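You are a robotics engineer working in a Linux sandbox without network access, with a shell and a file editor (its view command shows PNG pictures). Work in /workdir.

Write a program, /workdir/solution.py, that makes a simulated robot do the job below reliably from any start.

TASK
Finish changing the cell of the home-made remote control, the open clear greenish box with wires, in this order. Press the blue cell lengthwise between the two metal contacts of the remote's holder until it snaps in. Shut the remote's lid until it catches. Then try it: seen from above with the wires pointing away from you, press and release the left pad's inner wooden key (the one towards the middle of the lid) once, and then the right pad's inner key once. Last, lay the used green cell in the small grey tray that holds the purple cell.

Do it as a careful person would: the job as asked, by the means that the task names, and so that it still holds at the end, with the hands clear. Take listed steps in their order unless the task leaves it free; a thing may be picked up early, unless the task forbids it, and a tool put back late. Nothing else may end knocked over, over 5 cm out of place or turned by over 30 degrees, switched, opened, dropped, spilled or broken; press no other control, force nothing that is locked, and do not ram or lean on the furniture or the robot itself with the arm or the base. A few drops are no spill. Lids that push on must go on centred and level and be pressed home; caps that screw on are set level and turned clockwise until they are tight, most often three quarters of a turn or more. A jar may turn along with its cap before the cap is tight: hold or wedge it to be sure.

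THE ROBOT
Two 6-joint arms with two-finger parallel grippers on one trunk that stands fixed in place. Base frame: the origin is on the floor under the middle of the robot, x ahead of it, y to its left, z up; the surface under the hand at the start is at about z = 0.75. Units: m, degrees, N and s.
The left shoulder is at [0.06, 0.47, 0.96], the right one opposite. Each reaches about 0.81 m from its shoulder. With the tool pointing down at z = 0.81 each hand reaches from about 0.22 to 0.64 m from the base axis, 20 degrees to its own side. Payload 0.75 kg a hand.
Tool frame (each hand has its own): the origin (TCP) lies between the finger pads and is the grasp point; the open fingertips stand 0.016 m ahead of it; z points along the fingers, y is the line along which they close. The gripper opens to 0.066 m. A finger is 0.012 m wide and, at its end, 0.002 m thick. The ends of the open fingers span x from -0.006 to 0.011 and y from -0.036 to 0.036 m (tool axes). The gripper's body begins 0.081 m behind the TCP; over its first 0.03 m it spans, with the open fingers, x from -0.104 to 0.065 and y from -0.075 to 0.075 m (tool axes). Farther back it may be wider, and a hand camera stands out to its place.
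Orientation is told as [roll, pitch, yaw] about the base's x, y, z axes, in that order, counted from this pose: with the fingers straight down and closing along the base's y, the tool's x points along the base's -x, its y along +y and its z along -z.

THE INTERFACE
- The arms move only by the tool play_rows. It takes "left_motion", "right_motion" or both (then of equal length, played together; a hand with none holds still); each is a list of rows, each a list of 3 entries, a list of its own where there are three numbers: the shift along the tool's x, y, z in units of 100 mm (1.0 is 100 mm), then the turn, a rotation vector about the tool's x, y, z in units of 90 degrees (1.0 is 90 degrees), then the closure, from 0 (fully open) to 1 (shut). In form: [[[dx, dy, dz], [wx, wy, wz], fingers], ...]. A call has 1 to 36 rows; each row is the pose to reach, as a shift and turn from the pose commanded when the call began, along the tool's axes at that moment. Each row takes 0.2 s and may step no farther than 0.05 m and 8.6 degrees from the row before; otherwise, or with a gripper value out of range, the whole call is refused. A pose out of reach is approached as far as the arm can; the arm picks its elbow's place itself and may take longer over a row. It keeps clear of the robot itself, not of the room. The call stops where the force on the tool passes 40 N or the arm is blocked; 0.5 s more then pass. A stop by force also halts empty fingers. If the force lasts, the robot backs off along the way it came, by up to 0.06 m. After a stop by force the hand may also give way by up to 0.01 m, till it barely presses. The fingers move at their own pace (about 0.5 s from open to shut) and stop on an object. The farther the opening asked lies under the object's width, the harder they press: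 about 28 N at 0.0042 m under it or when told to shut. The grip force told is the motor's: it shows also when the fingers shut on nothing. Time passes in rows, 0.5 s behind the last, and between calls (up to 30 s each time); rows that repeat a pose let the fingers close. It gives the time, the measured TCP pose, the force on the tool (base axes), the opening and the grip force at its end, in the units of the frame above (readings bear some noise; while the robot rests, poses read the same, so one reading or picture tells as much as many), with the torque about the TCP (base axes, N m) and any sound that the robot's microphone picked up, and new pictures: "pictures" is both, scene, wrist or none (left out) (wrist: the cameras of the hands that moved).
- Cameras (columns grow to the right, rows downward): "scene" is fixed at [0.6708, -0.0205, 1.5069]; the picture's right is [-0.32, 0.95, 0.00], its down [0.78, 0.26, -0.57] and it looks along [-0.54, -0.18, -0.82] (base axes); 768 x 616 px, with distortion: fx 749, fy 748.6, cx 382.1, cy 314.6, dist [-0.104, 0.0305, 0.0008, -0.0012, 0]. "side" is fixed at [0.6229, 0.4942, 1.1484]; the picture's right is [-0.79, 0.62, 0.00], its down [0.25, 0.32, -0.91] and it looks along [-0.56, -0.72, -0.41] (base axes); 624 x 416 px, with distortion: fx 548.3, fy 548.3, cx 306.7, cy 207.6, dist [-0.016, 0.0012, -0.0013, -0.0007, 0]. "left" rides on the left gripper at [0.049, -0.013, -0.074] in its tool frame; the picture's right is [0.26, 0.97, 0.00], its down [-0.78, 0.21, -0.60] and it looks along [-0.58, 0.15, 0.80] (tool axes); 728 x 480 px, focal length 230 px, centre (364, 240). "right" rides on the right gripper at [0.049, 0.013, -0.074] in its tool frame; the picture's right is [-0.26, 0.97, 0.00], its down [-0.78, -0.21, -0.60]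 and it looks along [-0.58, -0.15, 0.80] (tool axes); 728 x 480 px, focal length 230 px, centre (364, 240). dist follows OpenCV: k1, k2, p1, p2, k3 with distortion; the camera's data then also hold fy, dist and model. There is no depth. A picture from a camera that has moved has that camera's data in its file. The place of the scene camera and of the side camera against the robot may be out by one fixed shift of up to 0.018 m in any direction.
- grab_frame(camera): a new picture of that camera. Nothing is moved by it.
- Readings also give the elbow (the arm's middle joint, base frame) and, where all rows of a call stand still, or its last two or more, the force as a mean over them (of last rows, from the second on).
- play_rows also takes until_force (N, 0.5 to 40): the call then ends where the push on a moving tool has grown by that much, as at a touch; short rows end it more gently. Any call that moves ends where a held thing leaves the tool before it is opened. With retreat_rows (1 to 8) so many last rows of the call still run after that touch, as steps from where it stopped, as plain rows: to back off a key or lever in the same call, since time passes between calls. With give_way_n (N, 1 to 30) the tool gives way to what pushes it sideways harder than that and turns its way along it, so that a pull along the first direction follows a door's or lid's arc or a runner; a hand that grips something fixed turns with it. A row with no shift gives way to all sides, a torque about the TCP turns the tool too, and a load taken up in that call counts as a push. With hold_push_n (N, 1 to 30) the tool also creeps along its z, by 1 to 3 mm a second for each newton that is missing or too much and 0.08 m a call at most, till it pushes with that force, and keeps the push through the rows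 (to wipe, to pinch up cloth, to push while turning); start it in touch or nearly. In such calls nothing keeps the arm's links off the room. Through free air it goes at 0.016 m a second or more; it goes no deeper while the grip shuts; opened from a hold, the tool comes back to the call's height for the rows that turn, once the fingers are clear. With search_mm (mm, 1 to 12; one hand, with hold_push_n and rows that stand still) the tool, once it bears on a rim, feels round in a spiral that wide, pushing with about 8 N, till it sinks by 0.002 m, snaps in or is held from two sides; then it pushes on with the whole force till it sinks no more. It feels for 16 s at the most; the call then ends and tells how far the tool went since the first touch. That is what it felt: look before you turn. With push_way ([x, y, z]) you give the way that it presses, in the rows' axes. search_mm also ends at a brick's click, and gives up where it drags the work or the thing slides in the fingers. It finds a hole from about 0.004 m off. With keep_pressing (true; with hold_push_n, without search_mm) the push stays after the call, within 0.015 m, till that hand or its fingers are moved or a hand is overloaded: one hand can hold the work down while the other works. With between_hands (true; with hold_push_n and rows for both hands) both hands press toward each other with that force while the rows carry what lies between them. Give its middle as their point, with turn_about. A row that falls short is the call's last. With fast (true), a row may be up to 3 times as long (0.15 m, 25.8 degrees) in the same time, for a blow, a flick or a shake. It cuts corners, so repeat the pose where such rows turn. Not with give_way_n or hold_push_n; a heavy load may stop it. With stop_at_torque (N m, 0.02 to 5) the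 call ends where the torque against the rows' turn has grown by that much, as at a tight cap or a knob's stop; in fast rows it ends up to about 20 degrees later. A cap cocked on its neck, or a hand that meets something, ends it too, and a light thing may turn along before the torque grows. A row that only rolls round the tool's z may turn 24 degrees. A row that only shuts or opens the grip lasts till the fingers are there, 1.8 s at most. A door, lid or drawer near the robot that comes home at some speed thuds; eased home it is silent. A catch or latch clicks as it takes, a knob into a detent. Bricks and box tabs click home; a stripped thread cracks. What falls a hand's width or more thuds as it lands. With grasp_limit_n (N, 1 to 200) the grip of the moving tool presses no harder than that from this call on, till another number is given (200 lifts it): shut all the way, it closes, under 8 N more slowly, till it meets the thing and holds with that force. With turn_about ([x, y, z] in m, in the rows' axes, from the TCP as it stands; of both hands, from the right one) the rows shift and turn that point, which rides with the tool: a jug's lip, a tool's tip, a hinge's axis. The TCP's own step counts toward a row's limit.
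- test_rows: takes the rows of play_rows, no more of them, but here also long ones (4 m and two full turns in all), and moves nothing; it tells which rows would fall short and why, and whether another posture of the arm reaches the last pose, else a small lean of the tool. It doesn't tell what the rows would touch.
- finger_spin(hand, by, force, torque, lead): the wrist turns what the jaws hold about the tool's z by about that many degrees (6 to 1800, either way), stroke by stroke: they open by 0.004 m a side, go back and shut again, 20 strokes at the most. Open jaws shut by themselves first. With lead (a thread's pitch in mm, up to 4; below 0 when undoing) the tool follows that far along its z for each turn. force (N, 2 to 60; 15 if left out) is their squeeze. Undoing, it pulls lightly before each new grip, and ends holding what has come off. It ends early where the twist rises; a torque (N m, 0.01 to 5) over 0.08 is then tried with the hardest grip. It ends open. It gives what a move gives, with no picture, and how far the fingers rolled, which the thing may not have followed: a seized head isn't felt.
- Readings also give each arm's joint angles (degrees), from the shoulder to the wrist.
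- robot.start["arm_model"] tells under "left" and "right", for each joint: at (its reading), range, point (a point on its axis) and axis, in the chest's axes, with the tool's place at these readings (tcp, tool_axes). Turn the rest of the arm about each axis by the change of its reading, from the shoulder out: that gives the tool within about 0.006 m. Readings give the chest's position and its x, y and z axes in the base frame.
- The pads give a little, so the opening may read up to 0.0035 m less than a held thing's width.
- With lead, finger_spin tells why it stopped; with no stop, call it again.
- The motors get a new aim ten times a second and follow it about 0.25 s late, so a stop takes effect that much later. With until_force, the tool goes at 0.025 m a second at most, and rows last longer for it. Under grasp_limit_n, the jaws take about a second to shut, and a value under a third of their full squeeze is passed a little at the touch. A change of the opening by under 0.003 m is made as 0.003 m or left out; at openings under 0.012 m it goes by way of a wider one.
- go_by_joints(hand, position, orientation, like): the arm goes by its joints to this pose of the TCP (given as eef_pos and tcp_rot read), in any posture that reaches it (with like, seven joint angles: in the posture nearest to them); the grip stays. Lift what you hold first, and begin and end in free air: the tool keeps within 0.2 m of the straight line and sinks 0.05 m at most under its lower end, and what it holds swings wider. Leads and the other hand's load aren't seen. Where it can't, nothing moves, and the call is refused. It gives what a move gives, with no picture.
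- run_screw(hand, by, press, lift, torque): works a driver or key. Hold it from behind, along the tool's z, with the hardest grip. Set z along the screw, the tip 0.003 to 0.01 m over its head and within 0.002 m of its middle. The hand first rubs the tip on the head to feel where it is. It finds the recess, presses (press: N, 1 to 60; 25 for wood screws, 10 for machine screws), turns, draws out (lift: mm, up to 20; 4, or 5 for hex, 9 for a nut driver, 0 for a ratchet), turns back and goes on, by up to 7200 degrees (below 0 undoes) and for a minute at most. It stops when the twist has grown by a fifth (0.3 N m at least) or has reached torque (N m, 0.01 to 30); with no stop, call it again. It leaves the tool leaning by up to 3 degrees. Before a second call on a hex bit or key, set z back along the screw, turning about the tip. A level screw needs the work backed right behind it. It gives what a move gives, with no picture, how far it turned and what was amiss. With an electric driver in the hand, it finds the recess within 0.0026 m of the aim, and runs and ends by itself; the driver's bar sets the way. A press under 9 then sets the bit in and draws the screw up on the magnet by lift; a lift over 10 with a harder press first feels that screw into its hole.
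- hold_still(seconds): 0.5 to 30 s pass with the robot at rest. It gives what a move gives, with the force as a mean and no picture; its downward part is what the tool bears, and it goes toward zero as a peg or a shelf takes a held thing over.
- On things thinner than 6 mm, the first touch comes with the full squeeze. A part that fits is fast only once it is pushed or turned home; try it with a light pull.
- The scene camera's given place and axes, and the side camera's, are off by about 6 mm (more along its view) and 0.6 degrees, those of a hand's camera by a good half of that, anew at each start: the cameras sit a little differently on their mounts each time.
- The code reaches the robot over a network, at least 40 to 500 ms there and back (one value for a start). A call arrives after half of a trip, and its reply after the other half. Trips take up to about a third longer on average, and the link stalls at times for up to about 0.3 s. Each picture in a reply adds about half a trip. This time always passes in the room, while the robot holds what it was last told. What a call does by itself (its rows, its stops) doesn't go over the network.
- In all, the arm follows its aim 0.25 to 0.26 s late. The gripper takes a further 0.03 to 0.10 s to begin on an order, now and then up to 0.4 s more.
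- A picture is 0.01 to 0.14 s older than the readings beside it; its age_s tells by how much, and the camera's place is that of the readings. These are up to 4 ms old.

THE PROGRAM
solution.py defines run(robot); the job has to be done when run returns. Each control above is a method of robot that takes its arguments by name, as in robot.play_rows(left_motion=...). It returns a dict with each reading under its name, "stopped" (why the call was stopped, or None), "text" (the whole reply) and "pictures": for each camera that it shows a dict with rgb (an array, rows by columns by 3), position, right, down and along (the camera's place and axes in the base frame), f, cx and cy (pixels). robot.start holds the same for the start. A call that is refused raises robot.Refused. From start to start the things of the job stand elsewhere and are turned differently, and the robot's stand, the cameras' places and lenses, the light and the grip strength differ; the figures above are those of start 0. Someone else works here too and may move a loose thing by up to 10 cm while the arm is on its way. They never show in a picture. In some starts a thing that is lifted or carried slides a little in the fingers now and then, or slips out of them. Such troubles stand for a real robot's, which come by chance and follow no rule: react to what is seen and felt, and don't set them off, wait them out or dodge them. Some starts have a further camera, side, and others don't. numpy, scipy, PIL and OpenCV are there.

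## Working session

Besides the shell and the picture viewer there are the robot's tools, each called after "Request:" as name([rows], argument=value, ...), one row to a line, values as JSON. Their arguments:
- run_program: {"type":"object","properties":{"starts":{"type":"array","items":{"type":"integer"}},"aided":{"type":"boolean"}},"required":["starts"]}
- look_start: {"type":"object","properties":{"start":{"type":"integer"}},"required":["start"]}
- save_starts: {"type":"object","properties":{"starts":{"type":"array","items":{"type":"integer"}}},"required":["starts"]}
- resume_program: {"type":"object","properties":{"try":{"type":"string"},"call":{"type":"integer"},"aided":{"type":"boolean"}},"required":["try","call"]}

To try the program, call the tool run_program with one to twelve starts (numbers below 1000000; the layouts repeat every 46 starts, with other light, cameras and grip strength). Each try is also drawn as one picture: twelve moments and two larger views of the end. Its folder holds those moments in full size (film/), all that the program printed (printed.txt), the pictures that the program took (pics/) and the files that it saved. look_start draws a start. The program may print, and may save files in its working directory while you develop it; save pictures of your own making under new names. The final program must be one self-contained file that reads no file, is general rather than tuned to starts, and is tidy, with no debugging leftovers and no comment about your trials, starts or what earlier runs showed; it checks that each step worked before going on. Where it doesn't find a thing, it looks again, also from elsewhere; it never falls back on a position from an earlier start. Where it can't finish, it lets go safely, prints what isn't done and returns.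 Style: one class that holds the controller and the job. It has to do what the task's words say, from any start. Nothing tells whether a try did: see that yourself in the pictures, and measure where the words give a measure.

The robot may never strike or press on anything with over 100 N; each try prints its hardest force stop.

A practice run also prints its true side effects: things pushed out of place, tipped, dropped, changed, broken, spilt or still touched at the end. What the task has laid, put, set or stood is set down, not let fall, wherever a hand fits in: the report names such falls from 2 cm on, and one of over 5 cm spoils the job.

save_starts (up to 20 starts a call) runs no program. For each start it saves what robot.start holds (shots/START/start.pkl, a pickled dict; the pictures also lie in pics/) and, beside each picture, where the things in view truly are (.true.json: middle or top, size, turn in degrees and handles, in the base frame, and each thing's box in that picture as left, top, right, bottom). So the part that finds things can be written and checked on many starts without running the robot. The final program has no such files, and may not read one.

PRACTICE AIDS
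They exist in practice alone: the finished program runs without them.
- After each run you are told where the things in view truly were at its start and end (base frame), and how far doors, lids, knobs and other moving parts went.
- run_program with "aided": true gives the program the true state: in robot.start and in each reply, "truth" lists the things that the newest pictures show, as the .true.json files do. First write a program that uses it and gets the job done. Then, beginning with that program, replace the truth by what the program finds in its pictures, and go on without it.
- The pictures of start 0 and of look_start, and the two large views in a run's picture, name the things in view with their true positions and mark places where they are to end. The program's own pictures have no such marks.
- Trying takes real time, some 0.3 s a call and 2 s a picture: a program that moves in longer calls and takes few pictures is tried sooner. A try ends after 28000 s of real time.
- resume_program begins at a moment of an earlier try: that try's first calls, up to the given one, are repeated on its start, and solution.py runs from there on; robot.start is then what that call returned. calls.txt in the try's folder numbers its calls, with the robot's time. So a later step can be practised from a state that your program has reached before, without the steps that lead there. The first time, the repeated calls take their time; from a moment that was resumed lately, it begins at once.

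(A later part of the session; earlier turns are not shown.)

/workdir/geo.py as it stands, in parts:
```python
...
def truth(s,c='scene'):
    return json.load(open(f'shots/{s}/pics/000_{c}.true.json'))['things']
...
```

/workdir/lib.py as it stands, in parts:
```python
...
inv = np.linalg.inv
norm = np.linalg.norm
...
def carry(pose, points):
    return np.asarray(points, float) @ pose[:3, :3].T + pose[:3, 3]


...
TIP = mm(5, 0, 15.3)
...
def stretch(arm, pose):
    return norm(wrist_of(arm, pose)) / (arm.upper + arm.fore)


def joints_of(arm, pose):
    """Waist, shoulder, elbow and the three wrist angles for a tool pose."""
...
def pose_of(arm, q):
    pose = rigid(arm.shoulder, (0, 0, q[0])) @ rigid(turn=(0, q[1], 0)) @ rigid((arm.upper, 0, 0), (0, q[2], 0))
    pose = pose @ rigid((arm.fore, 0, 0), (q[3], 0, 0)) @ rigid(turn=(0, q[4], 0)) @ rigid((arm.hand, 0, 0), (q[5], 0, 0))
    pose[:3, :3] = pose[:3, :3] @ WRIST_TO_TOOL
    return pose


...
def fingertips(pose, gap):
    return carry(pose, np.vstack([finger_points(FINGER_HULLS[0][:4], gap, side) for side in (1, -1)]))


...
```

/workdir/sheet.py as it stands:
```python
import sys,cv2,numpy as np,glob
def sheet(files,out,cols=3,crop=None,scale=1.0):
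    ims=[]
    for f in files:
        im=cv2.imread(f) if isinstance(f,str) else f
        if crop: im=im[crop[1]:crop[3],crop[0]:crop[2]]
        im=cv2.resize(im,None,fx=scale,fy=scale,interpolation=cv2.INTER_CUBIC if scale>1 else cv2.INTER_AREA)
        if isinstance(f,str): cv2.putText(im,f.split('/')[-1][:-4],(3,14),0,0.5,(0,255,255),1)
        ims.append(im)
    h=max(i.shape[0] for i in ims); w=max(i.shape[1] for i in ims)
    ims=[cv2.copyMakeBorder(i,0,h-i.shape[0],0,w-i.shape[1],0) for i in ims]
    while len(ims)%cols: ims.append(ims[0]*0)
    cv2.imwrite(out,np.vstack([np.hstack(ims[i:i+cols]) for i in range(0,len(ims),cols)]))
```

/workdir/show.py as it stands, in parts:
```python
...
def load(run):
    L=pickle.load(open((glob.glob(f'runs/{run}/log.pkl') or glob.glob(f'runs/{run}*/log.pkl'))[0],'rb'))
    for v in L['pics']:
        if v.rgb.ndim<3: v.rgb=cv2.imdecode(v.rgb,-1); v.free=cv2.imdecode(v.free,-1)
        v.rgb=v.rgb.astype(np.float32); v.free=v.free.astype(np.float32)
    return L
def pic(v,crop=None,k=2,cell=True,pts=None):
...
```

```bash
cd /workdir; cat > l1.py <<'E'
from lib import *
import pickle,glob
np.set_printoptions(precision=2,suppress=True,linewidth=200)
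rows=[]
for d in sorted(glob.glob('runs/01[367]_*/log.pkl')):
    L=pickle.load(open(d,'rb'))
    for arm in L['arms']:
        prev=None
        for c in L['calls']:
            at,aim,op=c['arms'][arm.name]
            if aim is None: continue
            q,qa=joints_of(arm,at),joints_of(arm,aim)
            if prev is not None and norm(qa-prev[1])>1e-4 and not c['r'].get('stopped'):
                rows.append(dict(run=d[5:16],tag=c['tag'],t=c['t'],q=q,qa=qa,q0=prev[0],qa0=prev[1],dt=c['t']-prev[2],st=stretch(arm,at),z=carry(at,TIP)[2]-.75,arm=arm))
            prev=q,qa,c['t']
pickle.dump(rows,open('lag.pkl','wb')); print(len(rows))
E
python l1.py; cat > l2.py <<'E'
from lib import *
import pickle
np.set_printoptions(precision=2,suppress=True,linewidth=200)
rows=pickle.load(open('lag.pkl','rb'))
D=np.degrees
for lo,hi in ((.7,.9),(.9,.96),(.96,1)):
  for sgn in (1,-1):
    R=[r for r in rows if lo<r['st']<hi and sgn*(r['q']-r['q0'])[1]>.004 and r['dt']<2.2 and r['z']>.017 and r['tag'] in('pick','put','press','press_cell','pull_lead')]
    lag=D(np.array([r['q']-r['qa'] for r in R])); dq=D(np.array([r['q']-r['q0'] for r in R]))
    print(lo,sgn,len(R),'mean',lag.mean(0),'sd',lag.std(0))
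    X=lag[:,[1,2,4]]; u,s,v=np.linalg.svd((X-X.mean(0))/np.sqrt(len(X)),full_matrices=False); print('    pca',s,v[0],v[1])
    A=np.c_[np.ones(len(R)),np.tanh(dq[:,2]/.3),np.tanh(dq[:,4]/.3)]; k=np.linalg.lstsq(A,X,rcond=None)[0]; res=X-A@k
    u,s,v=np.linalg.svd(res/np.sqrt(len(X)),full_matrices=False); print('    fit',k[1],k[2],'res',res.std(0),'pca',s,v[0])
E
python l2.py
```

```text
2027
0.7 1 75 mean [-0.01  0.22  0.45  0.    0.02 -0.06] sd [0.19 0.27 0.53 0.23 0.37 0.29]
    pca [0.62 0.27 0.18] [ 0.04  0.84 -0.54] [-0.98  0.13  0.13]
    fit [-0.06 -0.46  0.1 ] [-0.01  0.03 -0.2 ] res [0.27 0.29 0.27] pca [0.38 0.27 0.11] [ 0.1  -0.74  0.66]
0.7 -1 65 mean [-0.01  2.62  0.3   0.02 -0.05 -0.02] sd [0.14 0.35 0.45 0.16 0.31 0.22]
    pca [0.51 0.35 0.21] [ 0.1  -0.86  0.5 ] [ 0.99  0.07 -0.08]
    fit [-0.02 -0.34 -0.09] [ 0.06  0.05 -0.27] res [0.34 0.27 0.25] pca [0.39 0.29 0.12] [ 0.69 -0.57  0.44]
0.9 1 77 mean [ 0.03  0.33  0.66 -0.04 -0.01  0.06] sd [0.16 0.3  0.52 0.21 0.39 0.25]
    pca [0.66 0.21 0.18] [ 0.38 -0.76  0.53] [-0.21 -0.63 -0.75]
    fit [ 0.02 -0.22 -0.06] [-0.04  0.08 -0.18] res [0.3  0.47 0.36] pca [0.61 0.18 0.18] [ 0.41 -0.74  0.53]
0.9 -1 42 mean [-0.04  2.88  0.23 -0.03  0.01  0.02] sd [0.15 0.63 0.59 0.19 0.43 0.23]
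    pca [0.76 0.57 0.17] [-0.52  0.72 -0.47] [-0.85 -0.38  0.36]
    fit [ 0.14 -0.38  0.06] [ 0.19  0.11 -0.27] res [0.61 0.42 0.32] pca [0.68 0.41 0.12] [-0.83  0.46 -0.3 ]
0.96 1 107 mean [-0.02  0.42  0.66  0.02  0.01 -0.01] sd [0.17 0.39 0.77 0.24 0.51 0.23]
    pca [0.97 0.22 0.15] [-0.38  0.79 -0.49] [0.09 0.56 0.83]
    fit [-0.05 -0.12 -0.09] [-0.04  0.15 -0.21] res [0.39 0.75 0.48] pca [0.94 0.19 0.12] [-0.39  0.78 -0.48]
0.96 -1 48 mean [ 0.01  3.06  0.12  0.03  0.   -0.04] sd [0.15 0.66 0.76 0.22 0.48 0.19]
    pca [0.97 0.51 0.21] [ 0.5  -0.75  0.43] [-0.86 -0.42  0.28]
    fit [ 0.05 -0.27  0.1 ] [ 0.17 -0.03 -0.11] res [0.64 0.74 0.46] pca [0.95 0.48 0.18] [ 0.52 -0.74  0.43]
```

```bash
cd /workdir; cat > l3.py <<'E'
from lib import *
import pickle
np.set_printoptions(precision=2,suppress=True,linewidth=200)
rows=pickle.load(open('lag.pkl','rb'))
D=np.degrees
R=[r for r in rows if r['st']>.94 and r['dt']<2.6 and r['z']>.017 and r['tag'] in('pick','put','press','press_cell','pull_lead') and stretch(r['arm'],pose_of(r['arm'],r['q0']))>.94]
def rad(arm,q): return stretch(arm,pose_of(arm,q))*606
e=np.array([rad(r['arm'],r['q'])-rad(r['arm'],r['qa']) for r in R]); e0=np.array([rad(r['arm'],r['q0'])-rad(r['arm'],r['qa0']) for r in R])
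da=np.array([D(r['qa']-r['qa0']) for r in R]); dr=np.array([rad(r['arm'],r['qa'])-rad(r['arm'],r['qa0']) for r in R]); dq=np.array([D(r['q']-r['q0']) for r in R])
print(len(R),'mean',e.mean(),'sd',e.std(),'auto',np.corrcoef(e,e0)[0,1])
for n,x in [('dr',np.tanh(dr)),('drbig',np.tanh(dr/5))]+[(f'q{k}',np.tanh(da[:,k]/.5)) for k in range(6)]+[(f'|q{k}|',np.abs(da[:,k])) for k in range(6)]+[('dt',[r['dt'] for r in R]),('st',[r['st'] for r in R])]: print(n,'%.2f'%np.corrcoef(e,x)[0,1],end='; ')
print()
import collections
g=collections.defaultdict(list)
for r,x in zip(R,e): g[r['run']+r['arm'].name[0]].append((r['t'],x))
for k,v in g.items():
    if len(v)>12: print(k,' '.join('%.0f:%.1f'%x for x in v[:34]))
E
python l3.py
```

```text
259 mean -0.5343556350434887 sd 0.8755548988217774 auto 0.2975630927039895
dr -0.48; drbig -0.43; q0 0.10; q1 -0.33; q2 0.47; q3 -0.11; q4 -0.05; q5 0.10; |q0| -0.04; |q1| 0.03; |q2| 0.04; |q3| -0.01; |q4| -0.07; |q5| 0.04; dt 0.09; st 0.10; 
013_start2/l 99:0.3 100:1.4 145:0.6 147:-0.6 155:-1.4 157:-1.5 158:-1.3 160:0.6 205:-0.7 206:-0.9 208:-0.5 209:0.1 215:-1.3 217:-2.1 218:-2.6 220:-0.8 225:0.2 226:1.4 228:1.1 229:0.7
016_start1/l 59:-1.3 104:-1.1 106:-1.3 117:-1.1 119:-0.2 121:-1.4 132:-0.0 134:-0.6 136:0.4 147:-1.1 150:-1.6 152:-2.1 154:0.2 181:0.8 198:0.2 212:-0.7 214:-1.2 228:2.2 237:0.1 239:-1.4 292:0.9 293:-1.0 296:-0.8 298:-0.6 305:-0.7 306:-0.5 308:1.0 310:-0.3 312:0.5 318:0.3 320:-2.9 322:-1.1 324:-0.2
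016_start22l 41:-1.1 43:-0.2 45:-1.0 47:-1.4 56:1.0 119:0.2 121:-0.4 122:-0.8 124:-1.1 126:-1.7 162:-0.5 164:-0.2 165:-0.5 167:-0.1 311:-1.3 313:-2.5 318:-2.3 320:-1.8 321:-2.6 323:-2.5
016_start22r 78:-0.3 80:-1.2 81:-0.4 91:0.3 236:0.4 242:-1.1 243:0.1 244:-0.9 292:-1.0 293:-1.3 295:-1.0 296:-1.0 302:-0.8
016_start28l 98:-2.1 101:-1.1 102:-0.4 104:-0.9 105:-0.1 107:-1.5 112:-1.3 145:-0.3 148:0.3 152:-0.6 160:-0.1 161:-1.3 162:-1.3 164:-1.5 165:-1.5 167:-0.4 171:-0.8 178:-2.3 216:-1.3 226:-1.2 228:0.1 229:-0.6 234:-0.3 264:0.6 267:-0.2 271:-1.2 279:-3.3 281:-1.7 282:-1.8 288:0.1
016_start7/l 124:-0.4 125:-1.1 127:1.2 143:-1.3 144:-0.4 147:-0.5 160:0.4 161:0.7 213:0.1 214:0.8 216:0.1 218:-0.8 226:-0.6 228:-0.2 230:-1.0 235:0.2 237:0.2 239:-0.8 241:-0.6
016_start9/r 41:-1.1 43:-1.3 47:-1.1 49:-0.8 60:-0.7 116:0.4 128:-1.3 137:0.6 138:-0.4 150:0.7 152:-0.7 243:1.5 244:0.1 250:0.3 252:1.0 253:0.4 255:1.2
017_start28l 88:0.7 91:0.7 92:-1.0 94:-0.8 104:-1.2 109:-0.8 111:-1.0 112:-0.9 161:-0.1 162:-0.8 163:-0.5 165:-0.2 166:-0.3 167:-0.1 169:-0.1 174:-0.7 181:0.3 183:-0.8 184:-1.2 189:0.2 191:-1.3 192:-1.0 194:-0.7
017_start31r 42:-1.2 122:-1.4 124:-1.1 135:-0.9 136:-1.3 139:-0.5 150:1.0 151:-1.0 154:-0.2 156:-0.7 165:-0.1 166:-1.7 169:-1.1 171:-0.7 251:-0.9 253:-1.1 263:-1.6 272:-1.9 274:-1.8
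017_start6/l 119:-0.6 121:-0.5 134:-1.2 136:-1.1 149:1.1 157:0.1 173:0.1 175:0.3 190:-0.7 203:-0.8 205:-0.2 210:0.1 211:0.3 264:0.3 266:0.1 271:-0.8 284:-0.3 285:-0.3 287:-0.3 302:-1.5 304:-1.4 398:-0.1 399:0.5 401:-0.2 402:-0.3 409:0.2 410:0.3 412:0.1 414:-0.2 422:-0.2 424:0.4 426:0.2 428:-0.5
```

```bash
cd /workdir; awk '/put (left|right) remote/{p=1} /try_key/{p=0} p' runs/017_start6/log.txt | grep -v "None {'stops so far': '[0-9], the hardest at 40 N'}$\|^     move" | cut -c1-175 | head -90 | awk 'NR<16 || /SETBACK|push|measured|EASE|!!|pick|plan|raise|swing|recover|inspect/'
```

```text
put left remote t=109/74
   25 left remote [0.78] 0.1s d[ 2.   2.  -0.5] tip[-8.5  2.2 32.1] cell[ 0.3  4.  38.8] [-1.3  2.2] true[-0.2  3.  38. ] lid 120 rc [567  44] -4
   26 left remote [0.77] 0.1s d[-1.2  0.1 -0. ] tip[ -5.  -20.   23.7] cell[  3.3 -18.1  31. ] [-0.4  6. ] true[  3.3 -18.8  30. ] lid 120 rc [567  44] -4
   27 left remote [0.76] 0.1s d[0.  0.3 0.3] tip[ -4.1 -21.6  14.8] cell[  4.2 -19.5  22.2] [-0.1  6.7] true[  4.4 -19.7  22. ] lid 120 rc [567  44] -4
   28 left remote [0.77] 0.1s d[ 0.5 -1.3 -0.2] tip[ -4.7 -23.1  12.5] cell[  3.7 -20.9  20. ] [-0.6  6.5] true[  3.5 -21.8  19. ] lid 120 rc [567  43] -4
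   29 left remote [0.76] 0.1s d[ 0.3 -0.3 -0.1] tip[ -3.8 -23.5  12.2] cell[  4.5 -21.3  19.7] [-0.2  6.7] true[  4.5 -21.7  19. ] lid 121 rc [567  43] -4
   30 left remote [0.03, 0.79] 1.0s d[-12.7   3.3   0.2] tip[ -5.  -25.1  10.2] cell[  2.7 -23.6  16. ] [0.8 5.8] true[  3.6 -22.8  18. ] lid 121 rc [555  45] -4
   EASE False
   31 left remote [0.78] 0.1s d[-0.8  2.4  0.2] tip[-6.2  3.8 32.7] cell[ 3.1  5.7 39.4] [-0.1  1.7] true[ 1.6  5.2 40. ] lid 121 rc [554  48] -5
   32 left remote [0.78] 0.1s d[-0.7  0.3 -0.4] tip[ -4.  -20.   24.5] cell[  4.8 -18.2  31.8] [-0.7  5.4] true[  3.6 -17.8  32. ] lid 121 rc [554  48] -5
   33 left remote [0.77] 0.1s d[ 0.3 -0.1 -0. ] tip[ -4.5 -22.8  14. ] cell[  4.  -20.7  21.5] [-0.1  7.1] true[  2.7 -19.8  22. ] lid 121 rc [554  48] -5
   34 left remote [0.76] 0.1s d[ 0.1  0.3 -0.1] tip[ -4.4 -23.8  12. ] cell[  3.5 -22.   18.7] [0.5 7.9] true[  2.9 -21.8  20. ] lid 121 rc [554  49] -5
   35 left remote [0.08, 0.8] 0.9s d[-10.5   2.    0.2] tip[ -5.4 -24.8  10.1] cell[  2.1 -23.4  15.5] [2.  5.1] true[  3.4 -22.8  18. ] lid 122 rc [543  51] -6
   EASE True
   36 left remote [0.81] 0.1s d[ 0.5  1.4 -0.4] tip[-19.7 -11.6  63.8] lid 125 rc [545  52] -6
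   measured 0.88 [ -0.5 -21.5  14.7] [55.3  2.9 14.9]
   push 12 '' lean 26
   measured 0.96 [ -0.3 -21.2  14.2] [55.5  3.1 14. ]
   push 17 '' lean 26
   measured 0.92 [ -0.5 -21.3  13.9] [55.3  3.5 14.5]
   push 22 '' lean 25
   measured 0.94 [ -0.5 -21.7  13.4] [55.7  2.7 13.4]
  !! 208.4 stopped in row 9 (left hand): the force on the tool passed its limit at 40 N (the readings are from after the stop); the commanded pose is now the measured one {'st
   push 27 '' lean 25
   measured 0.94 [ -0.6 -21.7  13.7] [55.1  3.3 15.4]
SETBACK 215.0 RuntimeError('the blue cell did not snap in')
recover t=215/178
inspect remote t=217/179
 inspect blue t=219/181
  !! 221.6 stopped in row 7 (left hand): the force on the tool passed its limit at 40 N (the readings are from after the stop); the commanded pose is now the measured one {'st
SETBACK 222.6 RuntimeError('the left arm was stopped (stopped in row 7 (left hand): the force on the tool passed its limit at 40 N (the readings are from after the stop); the 
recover t=223/184
inspect remote t=223/184
 inspect blue t=225/187
  !! 226.9 stopped in row 5 (left hand): the force on the tool passed its limit at 40 N (the readings are from after the stop); the commanded pose is now the measured one {'st
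SETBACK 227.9 RuntimeError('the left arm was stopped (stopped in row 5 (left hand): the force on the tool passed its limit at 40 N (the readings are from after the stop); the 
recover t=228/188
inspect remote t=229/189
 inspect blue t=231/191
```

```bash
cd /workdir; grep -v "^     move" runs/017_start31/log.txt | cut -c1-175 | sed -n 3,200p | awk '/pull_lead|LEADS|SETBACK|push|measured|EASE|!!|pick|plan|raise|swing|recover|inspect|try_key|cell\[/ {print; next} /remote/ && /lid ([0-9]|[0-9][0-9]) /' | head -75
```

```text
inspect remote t=23/10
   LEADS 44 [-48.7  -8.3] [-43.5  32. ]
pull_lead remote t=29/17
inspect remote t=63/64
   LEADS 3 [-34.9  32. ] [-33.8  32. ]
 inspect blue t=73/71
pick blue t=85/78
   plan right total 0.7 here 0.0 side 1.0 off -0 pitch -4 roll 0
   24 right remote [0.81] 0.1s d[-4.6  3.4 -2.8] tip[-5.4 -3.2 38.6] cell[-4.2 -3.4 43.4] [-1.   5.2] true[-5.8 -2.7 43. ] lid 125 rc [465 -57] 116
   25 right remote [0.76] 0.1s d[-0.5  0.7 -0.3] tip[  1.2 -23.1  28. ] cell[  2.5 -22.8  35.4] [-0.6 -0.9] true[  1.1 -22.8  33. ] lid 125 rc [465 -57] 116
   26 right remote [0.74] 0.1s d[-3.   0.7 -2. ] tip[  0.4 -22.3  14.8] cell[  1.1 -22.3  20.4] [ 0.9 14.8] true[ -0.2 -21.   19. ] lid 125 rc [465 -57] 116
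   27 right remote [0.74] 0.1s d[2.1 1.7 2. ] tip[  1.1 -21.6  12.9] cell[  2.3 -21.5  18.1] [0.5 7.4] true[  1.5 -20.5  18. ] lid 125 rc [465 -56] 115
   28 right remote [0.74] 0.1s d[ 2.6 -4.4  0.6] tip[  0.2 -22.   13. ] cell[  1.7 -21.9  18. ] [1.5 6.6] true[  0.5 -21.   18. ] lid 125 rc [467 -60] 114
   EASE False
   29 right remote [0.8] 0.1s d[ 1.3 -1.7  0.6] tip[ 1.8  1.6 35.1] cell[ 3.5  1.5 40.1] [-0.5  5. ] true[ 1.7  1.4 39. ] lid 125 rc [467 -61] 114
   30 right remote [0.76] 0.1s d[-1.1  0.4 -0.6] tip[  0.4 -22.4  26.5] cell[  1.9 -22.2  33.8] [-0.2 -0.5] true[  1.4 -21.4  31. ] lid 125 rc [467 -61] 114
   31 right remote [0.74] 0.1s d[-2.6  0.2 -2.1] tip[  0.7 -24.2  16.3] cell[  1.5 -24.   21.7] [ 0.5 14.8] true[  0.6 -23.3  21. ] lid 125 rc [467 -61] 114
   32 right remote [0.74] 0.1s d[1.2 1.2 2.2] tip[  1.5 -21.8  12.6] cell[  3.1 -21.8  18. ] [0.2 7.6] true[  1.4 -21.4  18. ] lid 125 rc [466 -60] 114
   33 right remote [0.74] 0.1s d[ 3.3 -4.9  0.7] tip[  0.4 -22.8  13. ] cell[  2.1 -22.6  18.1] [2.3 6.3] true[  0.9 -21.9  18. ] lid 125 rc [469 -65] 112
   EASE False
   34 right remote [0.8] 0.1s d[ 1.7 -1.5  0.4] tip[ 3.1 -0.1 35.1] cell[ 4.9 -0.2 40.1] [-0.6  5.1] true[ 3.2 -0.2 40. ] lid 125 rc [469 -65] 112
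   35 right remote [0.76] 0.1s d[-0.9  0.1 -0.9] tip[  2.5 -25.9  30.1] cell[  4.  -25.6  37.2] [-0.2  4.8] true[  2.  -24.5  35. ] lid 125 rc [469 -65] 112
   36 right remote [0.74] 0.1s d[-0.8  0.5 -0.5] tip[  1.7 -24.8  18.6] cell[  3.2 -24.7  23.8] [0.2 9.9] true[  1.  -24.1  24. ] lid 125 rc [469 -65] 112
   37 right remote [0.74] 0.1s d[0.2 0.6 0.8] tip[  1.5 -23.5  15.1] cell[  3.3 -23.3  20.5] [0.4 7.4] true[  1.8 -22.3  20. ] lid 125 rc [469 -65] 112
   38 right remote [0.74] 0.1s d[0.2 0.3 0.2] tip[  1.7 -22.   12.8] cell[  3.5 -22.   18.2] [-0.1  6.8] true[  2.2 -21.4  18. ] lid 125 rc [469 -65] 112
   39 right remote [0.72] 0.1s d[ 2.4 -6.3  0.7] tip[ -1.8 -23.5  12.8] cell[  0.5 -23.3  18.6] [2.6 6. ] true[ -0.5 -23.1  18. ] lid 125 rc [471 -72] 109
   EASE False
   40 right remote [0.79] 0.1s d[ 1.6 -2.   0.5] tip[ 3.2  1.8 34.5] cell[ 5.4  1.7 40.3] [-0.3  4.3] true[ 3.8  1.9 39. ] lid 125 rc [471 -73] 109
   41 right remote [0.76] 0.1s d[-1.1 -0.1 -1. ] tip[  0.7 -26.2  30.6] cell[  2.7 -26.   36.6] [0.1 8.2] true[  0.7 -25.6  36. ] lid 125 rc [471 -73] 109
   42 right remote [0.74] 0.1s d[-0.3  1.1  0.4] tip[  0.9 -23.6  19.6] cell[  3.  -23.5  25.4] [0.1 7.1] true[  1.7 -22.8  25. ] lid 125 rc [471 -73] 109
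   43 right remote [0.73] 0.1s d[-0.2 -0.   0.3] tip[  4.2 -24.4  14.9] cell[  6.1 -24.2  20.5] [-0.3  7. ] true[  5.5 -24.1  20. ] lid 125 rc [471 -73] 109
   44 right remote [0.73] 0.1s d[ 0.2  0.1 -0.3] tip[  2.2 -23.3  13.2] cell[  4.4 -23.1  19.2] [0.4 7.7] true[  2.9 -22.2  18. ] lid 125 rc [471 -73] 109
   45 right remote [0.06, 0.78] 1.1s d[ 4.8 -8.1  0.3] tip[ -1.5 -23.4  12.5] cell[  0.8 -23.   18.2] [6.  4.3] true[ -0.1 -22.6  17. ] lid 125 rc [476 -81] 103
   EASE False
SETBACK 177.8 RuntimeError('the blue cell did not go between the contacts')
recover t=178/196
inspect remote t=205/227
 inspect blue t=207/230
pick blue t=211/233
   plan right total 0.7 here 0.0 side -1.0 off -0 pitch -4 roll 0
   62 right remote [0.61] 0.1s d[-2.6  5.9  1.1] tip[-5.7 -1.7 34.5] cell[-5.  -1.6 38.3] [-1.   6.9] true[-5.5 -1.8 39. ] lid 125 rc [476 -81] 103
   63 right remote [0.61] 0.1s d[-0.5  0.6  0.5] tip[  1.1 -21.5  25.7] cell[  2.1 -21.2  29.3] [-0.4  6.1] true[  1.3 -20.8  30. ] lid 125 rc [476 -81] 103
   64 right remote [0.57] 0.1s d[-0.5  0.5 -0.2] tip[  3.3 -22.   17.5] cell[  4.3 -21.8  21. ] [0.2 7.3] true[  3.3 -21.3  22. ] lid 125 rc [476 -81] 103
   65 right remote [0.56] 0.1s d[-0.1  0.5 -0.5] tip[  1.3 -21.3  12.7] cell[  2.1 -21.1  16.7] [0.1 6.3] true[  1.3 -20.8  17. ] lid 125 rc [476 -81] 103
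   66 right remote [0.01, 0.65] 1.2s d[ 2.4 -9.1  0.7] tip[ -0.8 -21.   11.4] cell[  0.8 -20.8  14.5] [4.7 3.5] true[ -0.8 -20.1  15. ] lid 125 rc [478 -90] 98
   EASE True
   measured 0.94 [ -0.8 -21.8  14.5] [57.   2.5  5.2]
  !! 278.3 None {'heard': 'snap'}
   push 12 'snap' lean 7
   measured 0.76 [ -0.6 -22.1   9.8] [57.1  2.2  4.3]
inspect remote t=282/326
   LEADS 1 [-29.3  32. ] [-29.3  32. ]
raise_lid right t=287/329
swing_lid right t=314/361
   78 right remote [0.84] 0.1s d[-4.4 -3.2  0.4] tip[  5.6 -30.4 105.9] lid 87 rc [466 -94] 97
   79 right remote [0.7] 0.1s d[-1.9  0.1 -0.7] tip[  0.8 -31.3  75.7] lid 75 rc [466 -94] 97
   80 right remote [0.79] 0.1s d[-0.6  1.9  0.9] tip[-0.8  0.3 62.7] lid 46 rc [466 -94] 97
   81 right remote [0.76] 0.1s d[-1.2  2.7  1.6] tip[-0.6 19.5 36.4] lid 17 rc [466 -94] 97
   82 right remote [0.59] 0.1s d[ 0.2 -1.3  2.3] tip[ 3.7 32.6 53.9] lid 17 rc [466 -94] 97
   83 right remote [0.63] 0.1s d[-1.5  0.1  0.7] tip[ 1.7 24.2 41.4] lid 17 rc [466 -94] 97
   84 right remote [0.61] 0.1s d[-0.7  0.6  0.8] tip[ 1.4 25.4 32. ] lid 17 rc [466 -94] 97
   push 10 '' lean 10
   85 right remote [0.82] 0.1s d[ 2.5 -3.4 -5.3] tip[ 4.6 20.1 68.6] lid 4 rc [465 -94] 97
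   86 right remote [0.76] 0.1s d[-1.1  3.9  1.7] tip[-1.6 26.7 38.6] lid 4 rc [465 -94] 97
   87 right remote [0.76] 0.1s d[-0.7  0.2  0.2] tip[ 2.2 24.2 32. ] lid 4 rc [465 -94] 97
  !! 353.4 None {'heard': 'click'}
   push 16 'click' lean 4
   88 right remote [0.82] 0.1s d[ 2.5 -1.1 -1.5] tip[ 5.5 20.5 58.5] lid 3 rc [466 -93] 97
try_key left t=355/425
   89 right remote [0.82] 0.1s d[-0.5 -1.3 -0.9] tip[-16.7   3.7  64.2] lid 3 rc [466 -93] 97
   90 right remote [0.8] 0.1s d[-0.7  1.  -0. ] tip[-17.6   1.9  48.3] lid 3 rc [466 -93] 97
   91 right remote [0.8] 0.1s d[-0.5  0.8  0.2] tip[-16.3   3.   38.5] lid 3 rc [466 -93] 97
  !! 367.0 None {'heard': 'click, click, click'}
   push 8 'click, click, click' lean 4
try_key right t=367/435
```

```bash
cd /workdir
python - <<'E'
from show import *
P=load('017_start31')['pics']
sheet([pic(P[n],(160,20,560,320),1.3,cell=n in(27,28)) for n in (11,27,28,39,66,88)],'v/a.png',3)
E
```

```text
(no output)
```

View /workdir/v/a.png

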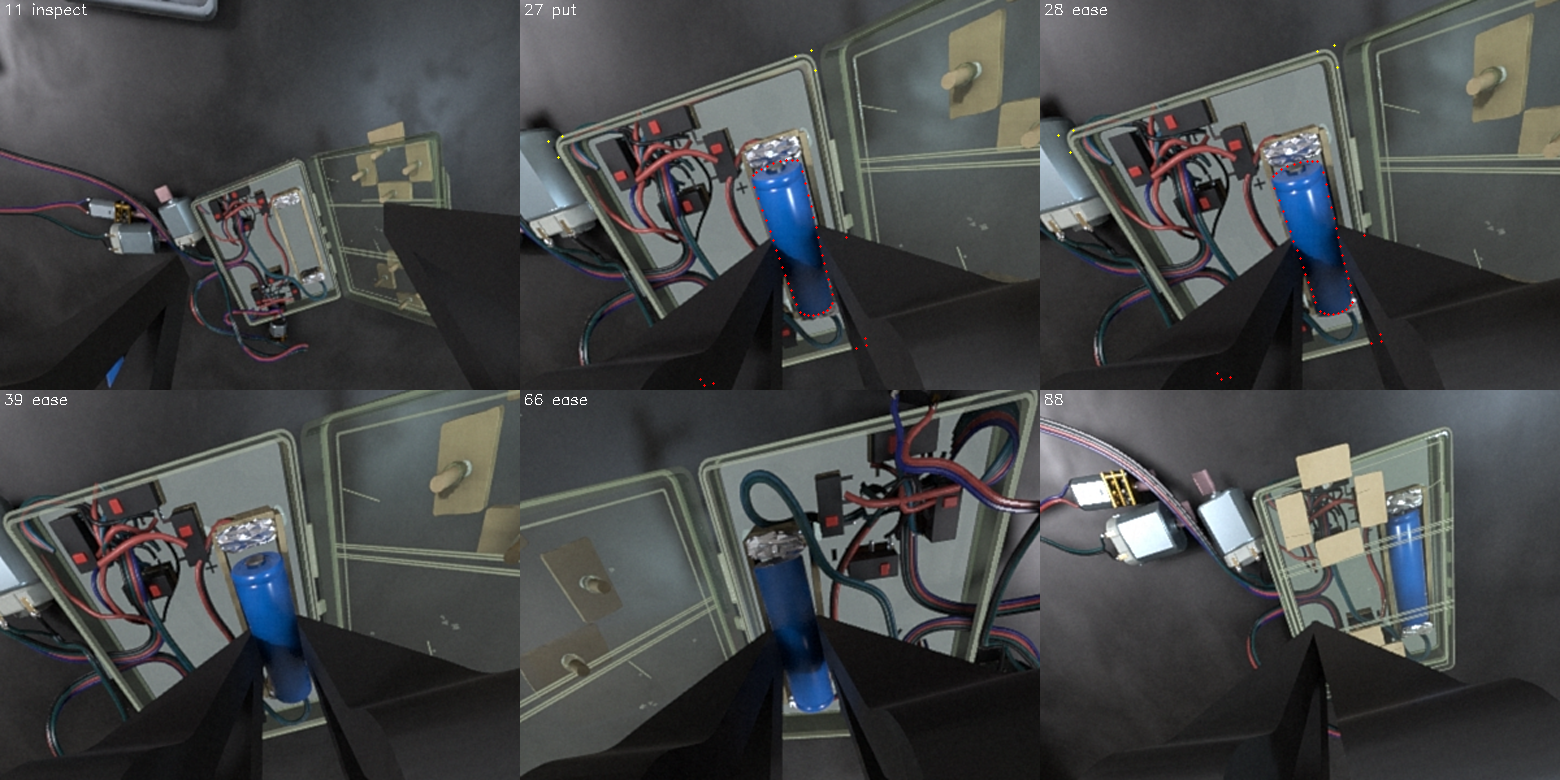

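```bash
cd /workdir; python - <<'E'
from show import *
L=load('017_start31'); P=L['pics']; arm=L['arms'][1]
for n in list(range(24,40))+[64,65,66]:
    v=P[n]; R=v.found['remote']; t=v.truth['remote control']; H=inv(R)@v.tool
    print(n,'Rz',R[:2,2]*57.3,'Rpos z %.1f'%(R[2,3]*1e3),'true tilt',t['tilt'],t['foot_top_z'],'tool z base',v.tool[:2,2]*57.3,'in R',H[:2,2]*57.3,'low %.1f'%(fingertips(H,.0125)[:,2].min()*1e3),'inhand tilt %.1f'%(v.inhand[2,0]*57.3),'cell true tilt',v.truth['blue']['tilt'],'st %.3f'%stretch(arm,v.tool))
E
grep -n "move right 1[23][0-9]" runs/017_start31/log.txt | head -14
```

```text
24 Rz [-1.9  2.6] Rpos z 749.3 true tilt 0 [0.75, 0.769] tool z base [ 0.9 -0.7] in R [ 2.2 -0. ] low 38.4 inhand tilt -3.0 cell true tilt 10 st 0.957
25 Rz [-2.2  1.9] Rpos z 749.0 true tilt 0 [0.75, 0.769] tool z base [4.3 3.3] in R [ 3.6 -4.3] low 27.1 inhand tilt 4.5 cell true tilt 8 st 0.958
26 Rz [-1.9  1.8] Rpos z 747.1 true tilt 0 [0.75, 0.769] tool z base [ 0.8 10.5] in R [11.2 -5. ] low 13.1 inhand tilt -3.7 cell true tilt 15 st 0.937
27 Rz [-2.4  1.9] Rpos z 749.1 true tilt 0 [0.75, 0.769] tool z base [4.8 3.9] in R [ 3.9 -4.8] low 11.9 inhand tilt -3.4 cell true tilt 8 st 0.951
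28 Rz [-2.5  1.9] Rpos z 749.7 true tilt 0 [0.75, 0.769] tool z base [6.5 1.5] in R [ 1.3 -5.1] low 12.1 inhand tilt -5.4 cell true tilt 7 st 0.952
29 Rz [-1.6  2.6] Rpos z 750.3 true tilt 0 [0.75, 0.769] tool z base [ 2.2 -2.2] in R [ 0.2 -0.7] low 35.0 inhand tilt -4.8 cell true tilt 10 st 0.953
30 Rz [-2.2  1.9] Rpos z 749.6 true tilt 0 [0.75, 0.769] tool z base [5.5 2. ] in R [ 2.  -4.7] low 25.6 inhand tilt 2.5 cell true tilt 8 st 0.954
31 Rz [-2.1  1.6] Rpos z 747.6 true tilt 0 [0.75, 0.769] tool z base [2.3 9. ] in R [ 9.4 -5. ] low 14.7 inhand tilt -5.6 cell true tilt 15 st 0.938
32 Rz [-2.5  1.9] Rpos z 749.8 true tilt 0 [0.75, 0.769] tool z base [6.2 2.2] in R [ 2.1 -5.1] low 11.7 inhand tilt -5.5 cell true tilt 8 st 0.949
33 Rz [-2.5  2.1] Rpos z 750.5 true tilt 0 [0.75, 0.769] tool z base [ 8.1 -0.3] in R [-0.7 -5.8] low 12.1 inhand tilt -7.2 cell true tilt 7 st 0.951
34 Rz [-1.8  2.7] Rpos z 750.9 true tilt 0 [0.75, 0.769] tool z base [ 3.7 -3.7] in R [-1.8 -1.4] low 34.7 inhand tilt -6.9 cell true tilt 10 st 0.954
35 Rz [-2.4  2. ] Rpos z 750.1 true tilt 0 [0.75, 0.769] tool z base [7.3 0.9] in R [ 0.6 -5.6] low 29.3 inhand tilt -4.2 cell true tilt 9 st 0.955
36 Rz [-2.5  1.8] Rpos z 749.6 true tilt 0 [0.75, 0.769] tool z base [5.2 2.2] in R [ 2.5 -4.1] low 17.7 inhand tilt -7.4 cell true tilt 11 st 0.955
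37 Rz [-2.6  2. ] Rpos z 750.4 true tilt 0 [0.75, 0.769] tool z base [ 7.2 -0.1] in R [-0.2 -5.1] low 14.4 inhand tilt -7.6 cell true tilt 8 st 0.955
38 Rz [-2.6  2.3] Rpos z 750.6 true tilt 0 [0.75, 0.769] tool z base [ 7.5 -0.8] in R [-0.7 -5.1] low 12.0 inhand tilt -7.4 cell true tilt 8 st 0.955
39 Rz [-2.7  2.2] Rpos z 751.3 true tilt 0 [0.75, 0.769] tool z base [ 9.3 -3.8] in R [-4.  -5.6] low 11.6 inhand tilt -10.2 cell true tilt 6 st 0.955
64 Rz [-2.6  3.9] Rpos z 750.4 true tilt 0 [0.75, 0.769] tool z base [6.  1.9] in R [ 4.6 -4.7] low 16.5 inhand tilt -2.6 cell true tilt 12 st 0.945
65 Rz [-2.4  4.2] Rpos z 749.9 true tilt 0 [0.75, 0.769] tool z base [5.8 1.4] in R [ 4.5 -4.8] low 11.6 inhand tilt -1.8 cell true tilt 11 st 0.945
66 Rz [-2.3  4.7] Rpos z 750.6 true tilt 0 [0.75, 0.769] tool z base [ 6.6 -1.9] in R [ 1.9 -4.7] low 10.5 inhand tilt -1.9 cell true tilt 9 st 0.945
43:     move right 120.2 6 err [ 0.4 -0.  -1. ] str 0.948 lean 1
44:     move right 122.1 2 err [ 1.  -0.5 -0.7] str 0.957 lean 1
46:     move right 124.3 3 err [0.7 1.1 1.7] str 0.957 lean 5
49:     move right 127.3 5 err [-1.3 -1.6 -2.9] str 0.940 lean 11
51:     move right 129.4 2 err [ 2.2 -0.4  2.2] str 0.950 lean 6
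53:     move right 132.6 8 err [-2.4  4.9  1.1] str 0.951 lean 7
56:     move right 135.0 3 err [-0.2 -2.4 -6.5] str 0.950 lean 7
57:     move right 136.5 1 err [-0.7 -0.2 -0.9] str 0.953 lean 3
59:     move right 138.7 3 err [-0.1  0.1 -0.1] str 0.953 lean 6
```

```bash
cd /workdir; python - <<'E'
from show import *
np.set_printoptions(precision=1,suppress=True)
for run,a,t0,t1 in (('017_start6',0,205,243),('016_start31',1,94,101)):
  L=load(run); arm=L['arms'][a]
  for c in L['calls']:
    if t0<c['t']<t1:
        at,aim,op=c['arms'][arm.name]; q=np.degrees(joints_of(arm,at)); qa=np.degrees(joints_of(arm,aim))
        print('%.1f'%c['t'],c['tag'],q,'aim',qa,'st %.3f'%stretch(arm,at),'z %.0f'%(carry(at,TIP)[2]*1e3-750),c['r'][arm.name+'_force'],'STOP' if c['r'].get('stopped') else '')
E
python - <<'E'
import pickle,glob
from lib import *
F=[]
for d in sorted(glob.glob('/workdir/runs/01[367]_*/log.pkl')):
    L=pickle.load(open(d,'rb'))
    for arm in L['arms']:
        for c in L['calls']:
            at,aim,op=c['arms'][arm.name]
            F.append((stretch(arm,at),norm(c['r'][arm.name+'_force']),carry(at,TIP)[2]))
F=np.array(F); F=F[F[:,2]>.78]
for lo,hi in((.5,.8),(.8,.9),(.9,.94),(.94,.96),(.96,.975),(.975,.985),(.985,1)):
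    f=F[(F[:,0]>lo)&(F[:,0]<hi),1]
    if len(f): print(lo,len(f),np.percentile(f,[50,90,99,100]).round())
E
```

```text
205.4 press_cell [-43.8 -16.8  30.9   9.9  53.  131.8] aim [-43.9 -17.5  30.8   9.8  52.9 131.7] st 0.964 z 31 [-19.9, 20.8, 3.3] 
208.4 press_cell [-43.9 -15.8  30.    9.7  52.  131.9] aim [-43.9 -21.2  30.8   9.9  53.  131.5] st 0.966 z 27 [19.0, -17.9, 1.2] STOP
209.5 press_cell [-43.9 -15.7  29.9   9.7  52.  132.1] aim [-43.9 -15.8  30.    9.7  52.  131.9] st 0.966 z 27 [-0.9, 1.5, 7.2] 
211.2 press_cell [-43.6 -17.9  31.2   9.8  53.  131.7] aim [-43.5 -21.2  31.4   9.9  53.  131.5] st 0.963 z 43 [25.1, -23.7, -7.9] 
212.6  [-43.8 -22.3  37.   10.   51.5 131.2] aim [-44.  -25.4  36.7  10.2  51.5 130.8] st 0.948 z 58 [25.1, -24.3, -4.6] 
215.0  [-40.4 -31.2  55.    9.6  41.9 133.4] aim [-40.2 -34.5  55.6   9.4  41.2 133.4] st 0.887 z 55 [19.6, -18.0, -6.0] 
217.4 recover [-40.8 -40.6  61.8   9.5  44.2 133. ] aim [-41.  -43.4  62.    9.4  44.2 132.8] st 0.858 z 109 [16.4, -14.1, -4.5] 
219.1 inspect [-39.8 -19.7  20.2  -0.   70.3 142.6] aim [-39.7 -20.9  21.2  -0.1  69.3 142.6] st 0.984 z 108 [-26.6, 21.4, -2.4] 
221.6 inspect [-40.2 -19.9  21.1   0.1  69.5 119.6] aim [-41.6 -23.6  22.3   0.1  69.2  47.3] st 0.983 z 106 [-20.6, 16.3, -3.7] STOP
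222.6 inspect [-40.2 -19.5  21.5   0.1  69.5 119.9] aim [-40.2 -19.9  21.1   0.1  69.5 119.6] st 0.982 z 99 [6.4, -4.6, 5.6] 
224.6 inspect [-40.2 -20.1  22.1   0.   69.7 142.4] aim [-40.2 -23.2  22.    0.   69.7 142.5] st 0.981 z 102 [24.9, -20.4, -2.2] 
226.9 inspect [-40.4 -20.3  22.5   0.   69.8 122.2] aim [-41.6 -23.7  22.2   0.2  69.9  47. ] st 0.981 z 101 [-8.9, 7.0, -0.9] STOP
227.9 inspect [-40.4 -20.   22.7  -0.   69.8 122.3] aim [-40.4 -20.3  22.5   0.   69.8 122.2] st 0.981 z 97 [2.2, -1.7, 5.5] 
229.4 recover [-40.4 -20.9  22.9   0.   70.6 122.3] aim [-40.4 -24.5  24.1   0.   69.7 122.2] st 0.980 z 104 [26.3, -22.5, -2.5] 
231.4 inspect [-40.1 -20.8  22.2   0.   69.3 142.5] aim [-40.  -21.2  21.4  -0.   69.5 142.6] st 0.981 z 109 [6.3, -5.7, 5.2] 
235.9 inspect [-41.6 -20.   21.4   0.2  70.2  47.8] aim [-41.6 -20.9  21.4   0.1  69.9  47.8] st 0.983 z 103 [9.3, -8.4, 4.9] 
239.4 find_plus_end [-42.1 -21.2  21.7   0.   72.2  -2.6] aim [-42.2 -24.4  21.5  -0.   72.2  -2.9] st 0.982 z 111 [12.9, -10.8, -4.8] 
95.2 inspect [ 48.3 -21.3  21.5  -0.2  86.  118. ] aim [ 48.5 -22.   21.3  -0.2  85.7 118.3] st 0.982 z 106 [-21.8, -27.0, -2.7] 
98.1 pull_lead [ 48.3 -22.1  24.   -0.7  84.7  92.6] aim [ 46.9 -28.9  34.4  -2.6  80.8 -44.1] st 0.978 z 100 [-19.0, -21.2, -3.4] STOP
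99.1 pull_lead [ 48.3 -21.8  24.1  -0.5  84.7  92.6] aim [ 48.3 -22.1  24.   -0.7  84.7  92.6] st 0.978 z 97 [-0.5, -0.5, 3.8] 
100.5 recover [ 48.3 -21.8  23.   -0.6  85.9  92.6] aim [ 48.3 -24.9  22.8  -0.7  85.9  92.6] st 0.980 z 102 [18.3, 19.1, -3.3] 
0.5 2872 [ 3. 14. 18. 23.]
0.8 406 [11. 22. 27. 29.]
0.9 153 [24. 31. 33. 34.]
0.94 119 [28. 34. 37. 37.]
0.96 232 [28. 36. 39. 40.]
0.975 294 [26. 35. 38. 40.]
0.985 16 [24. 35. 35. 35.]
```

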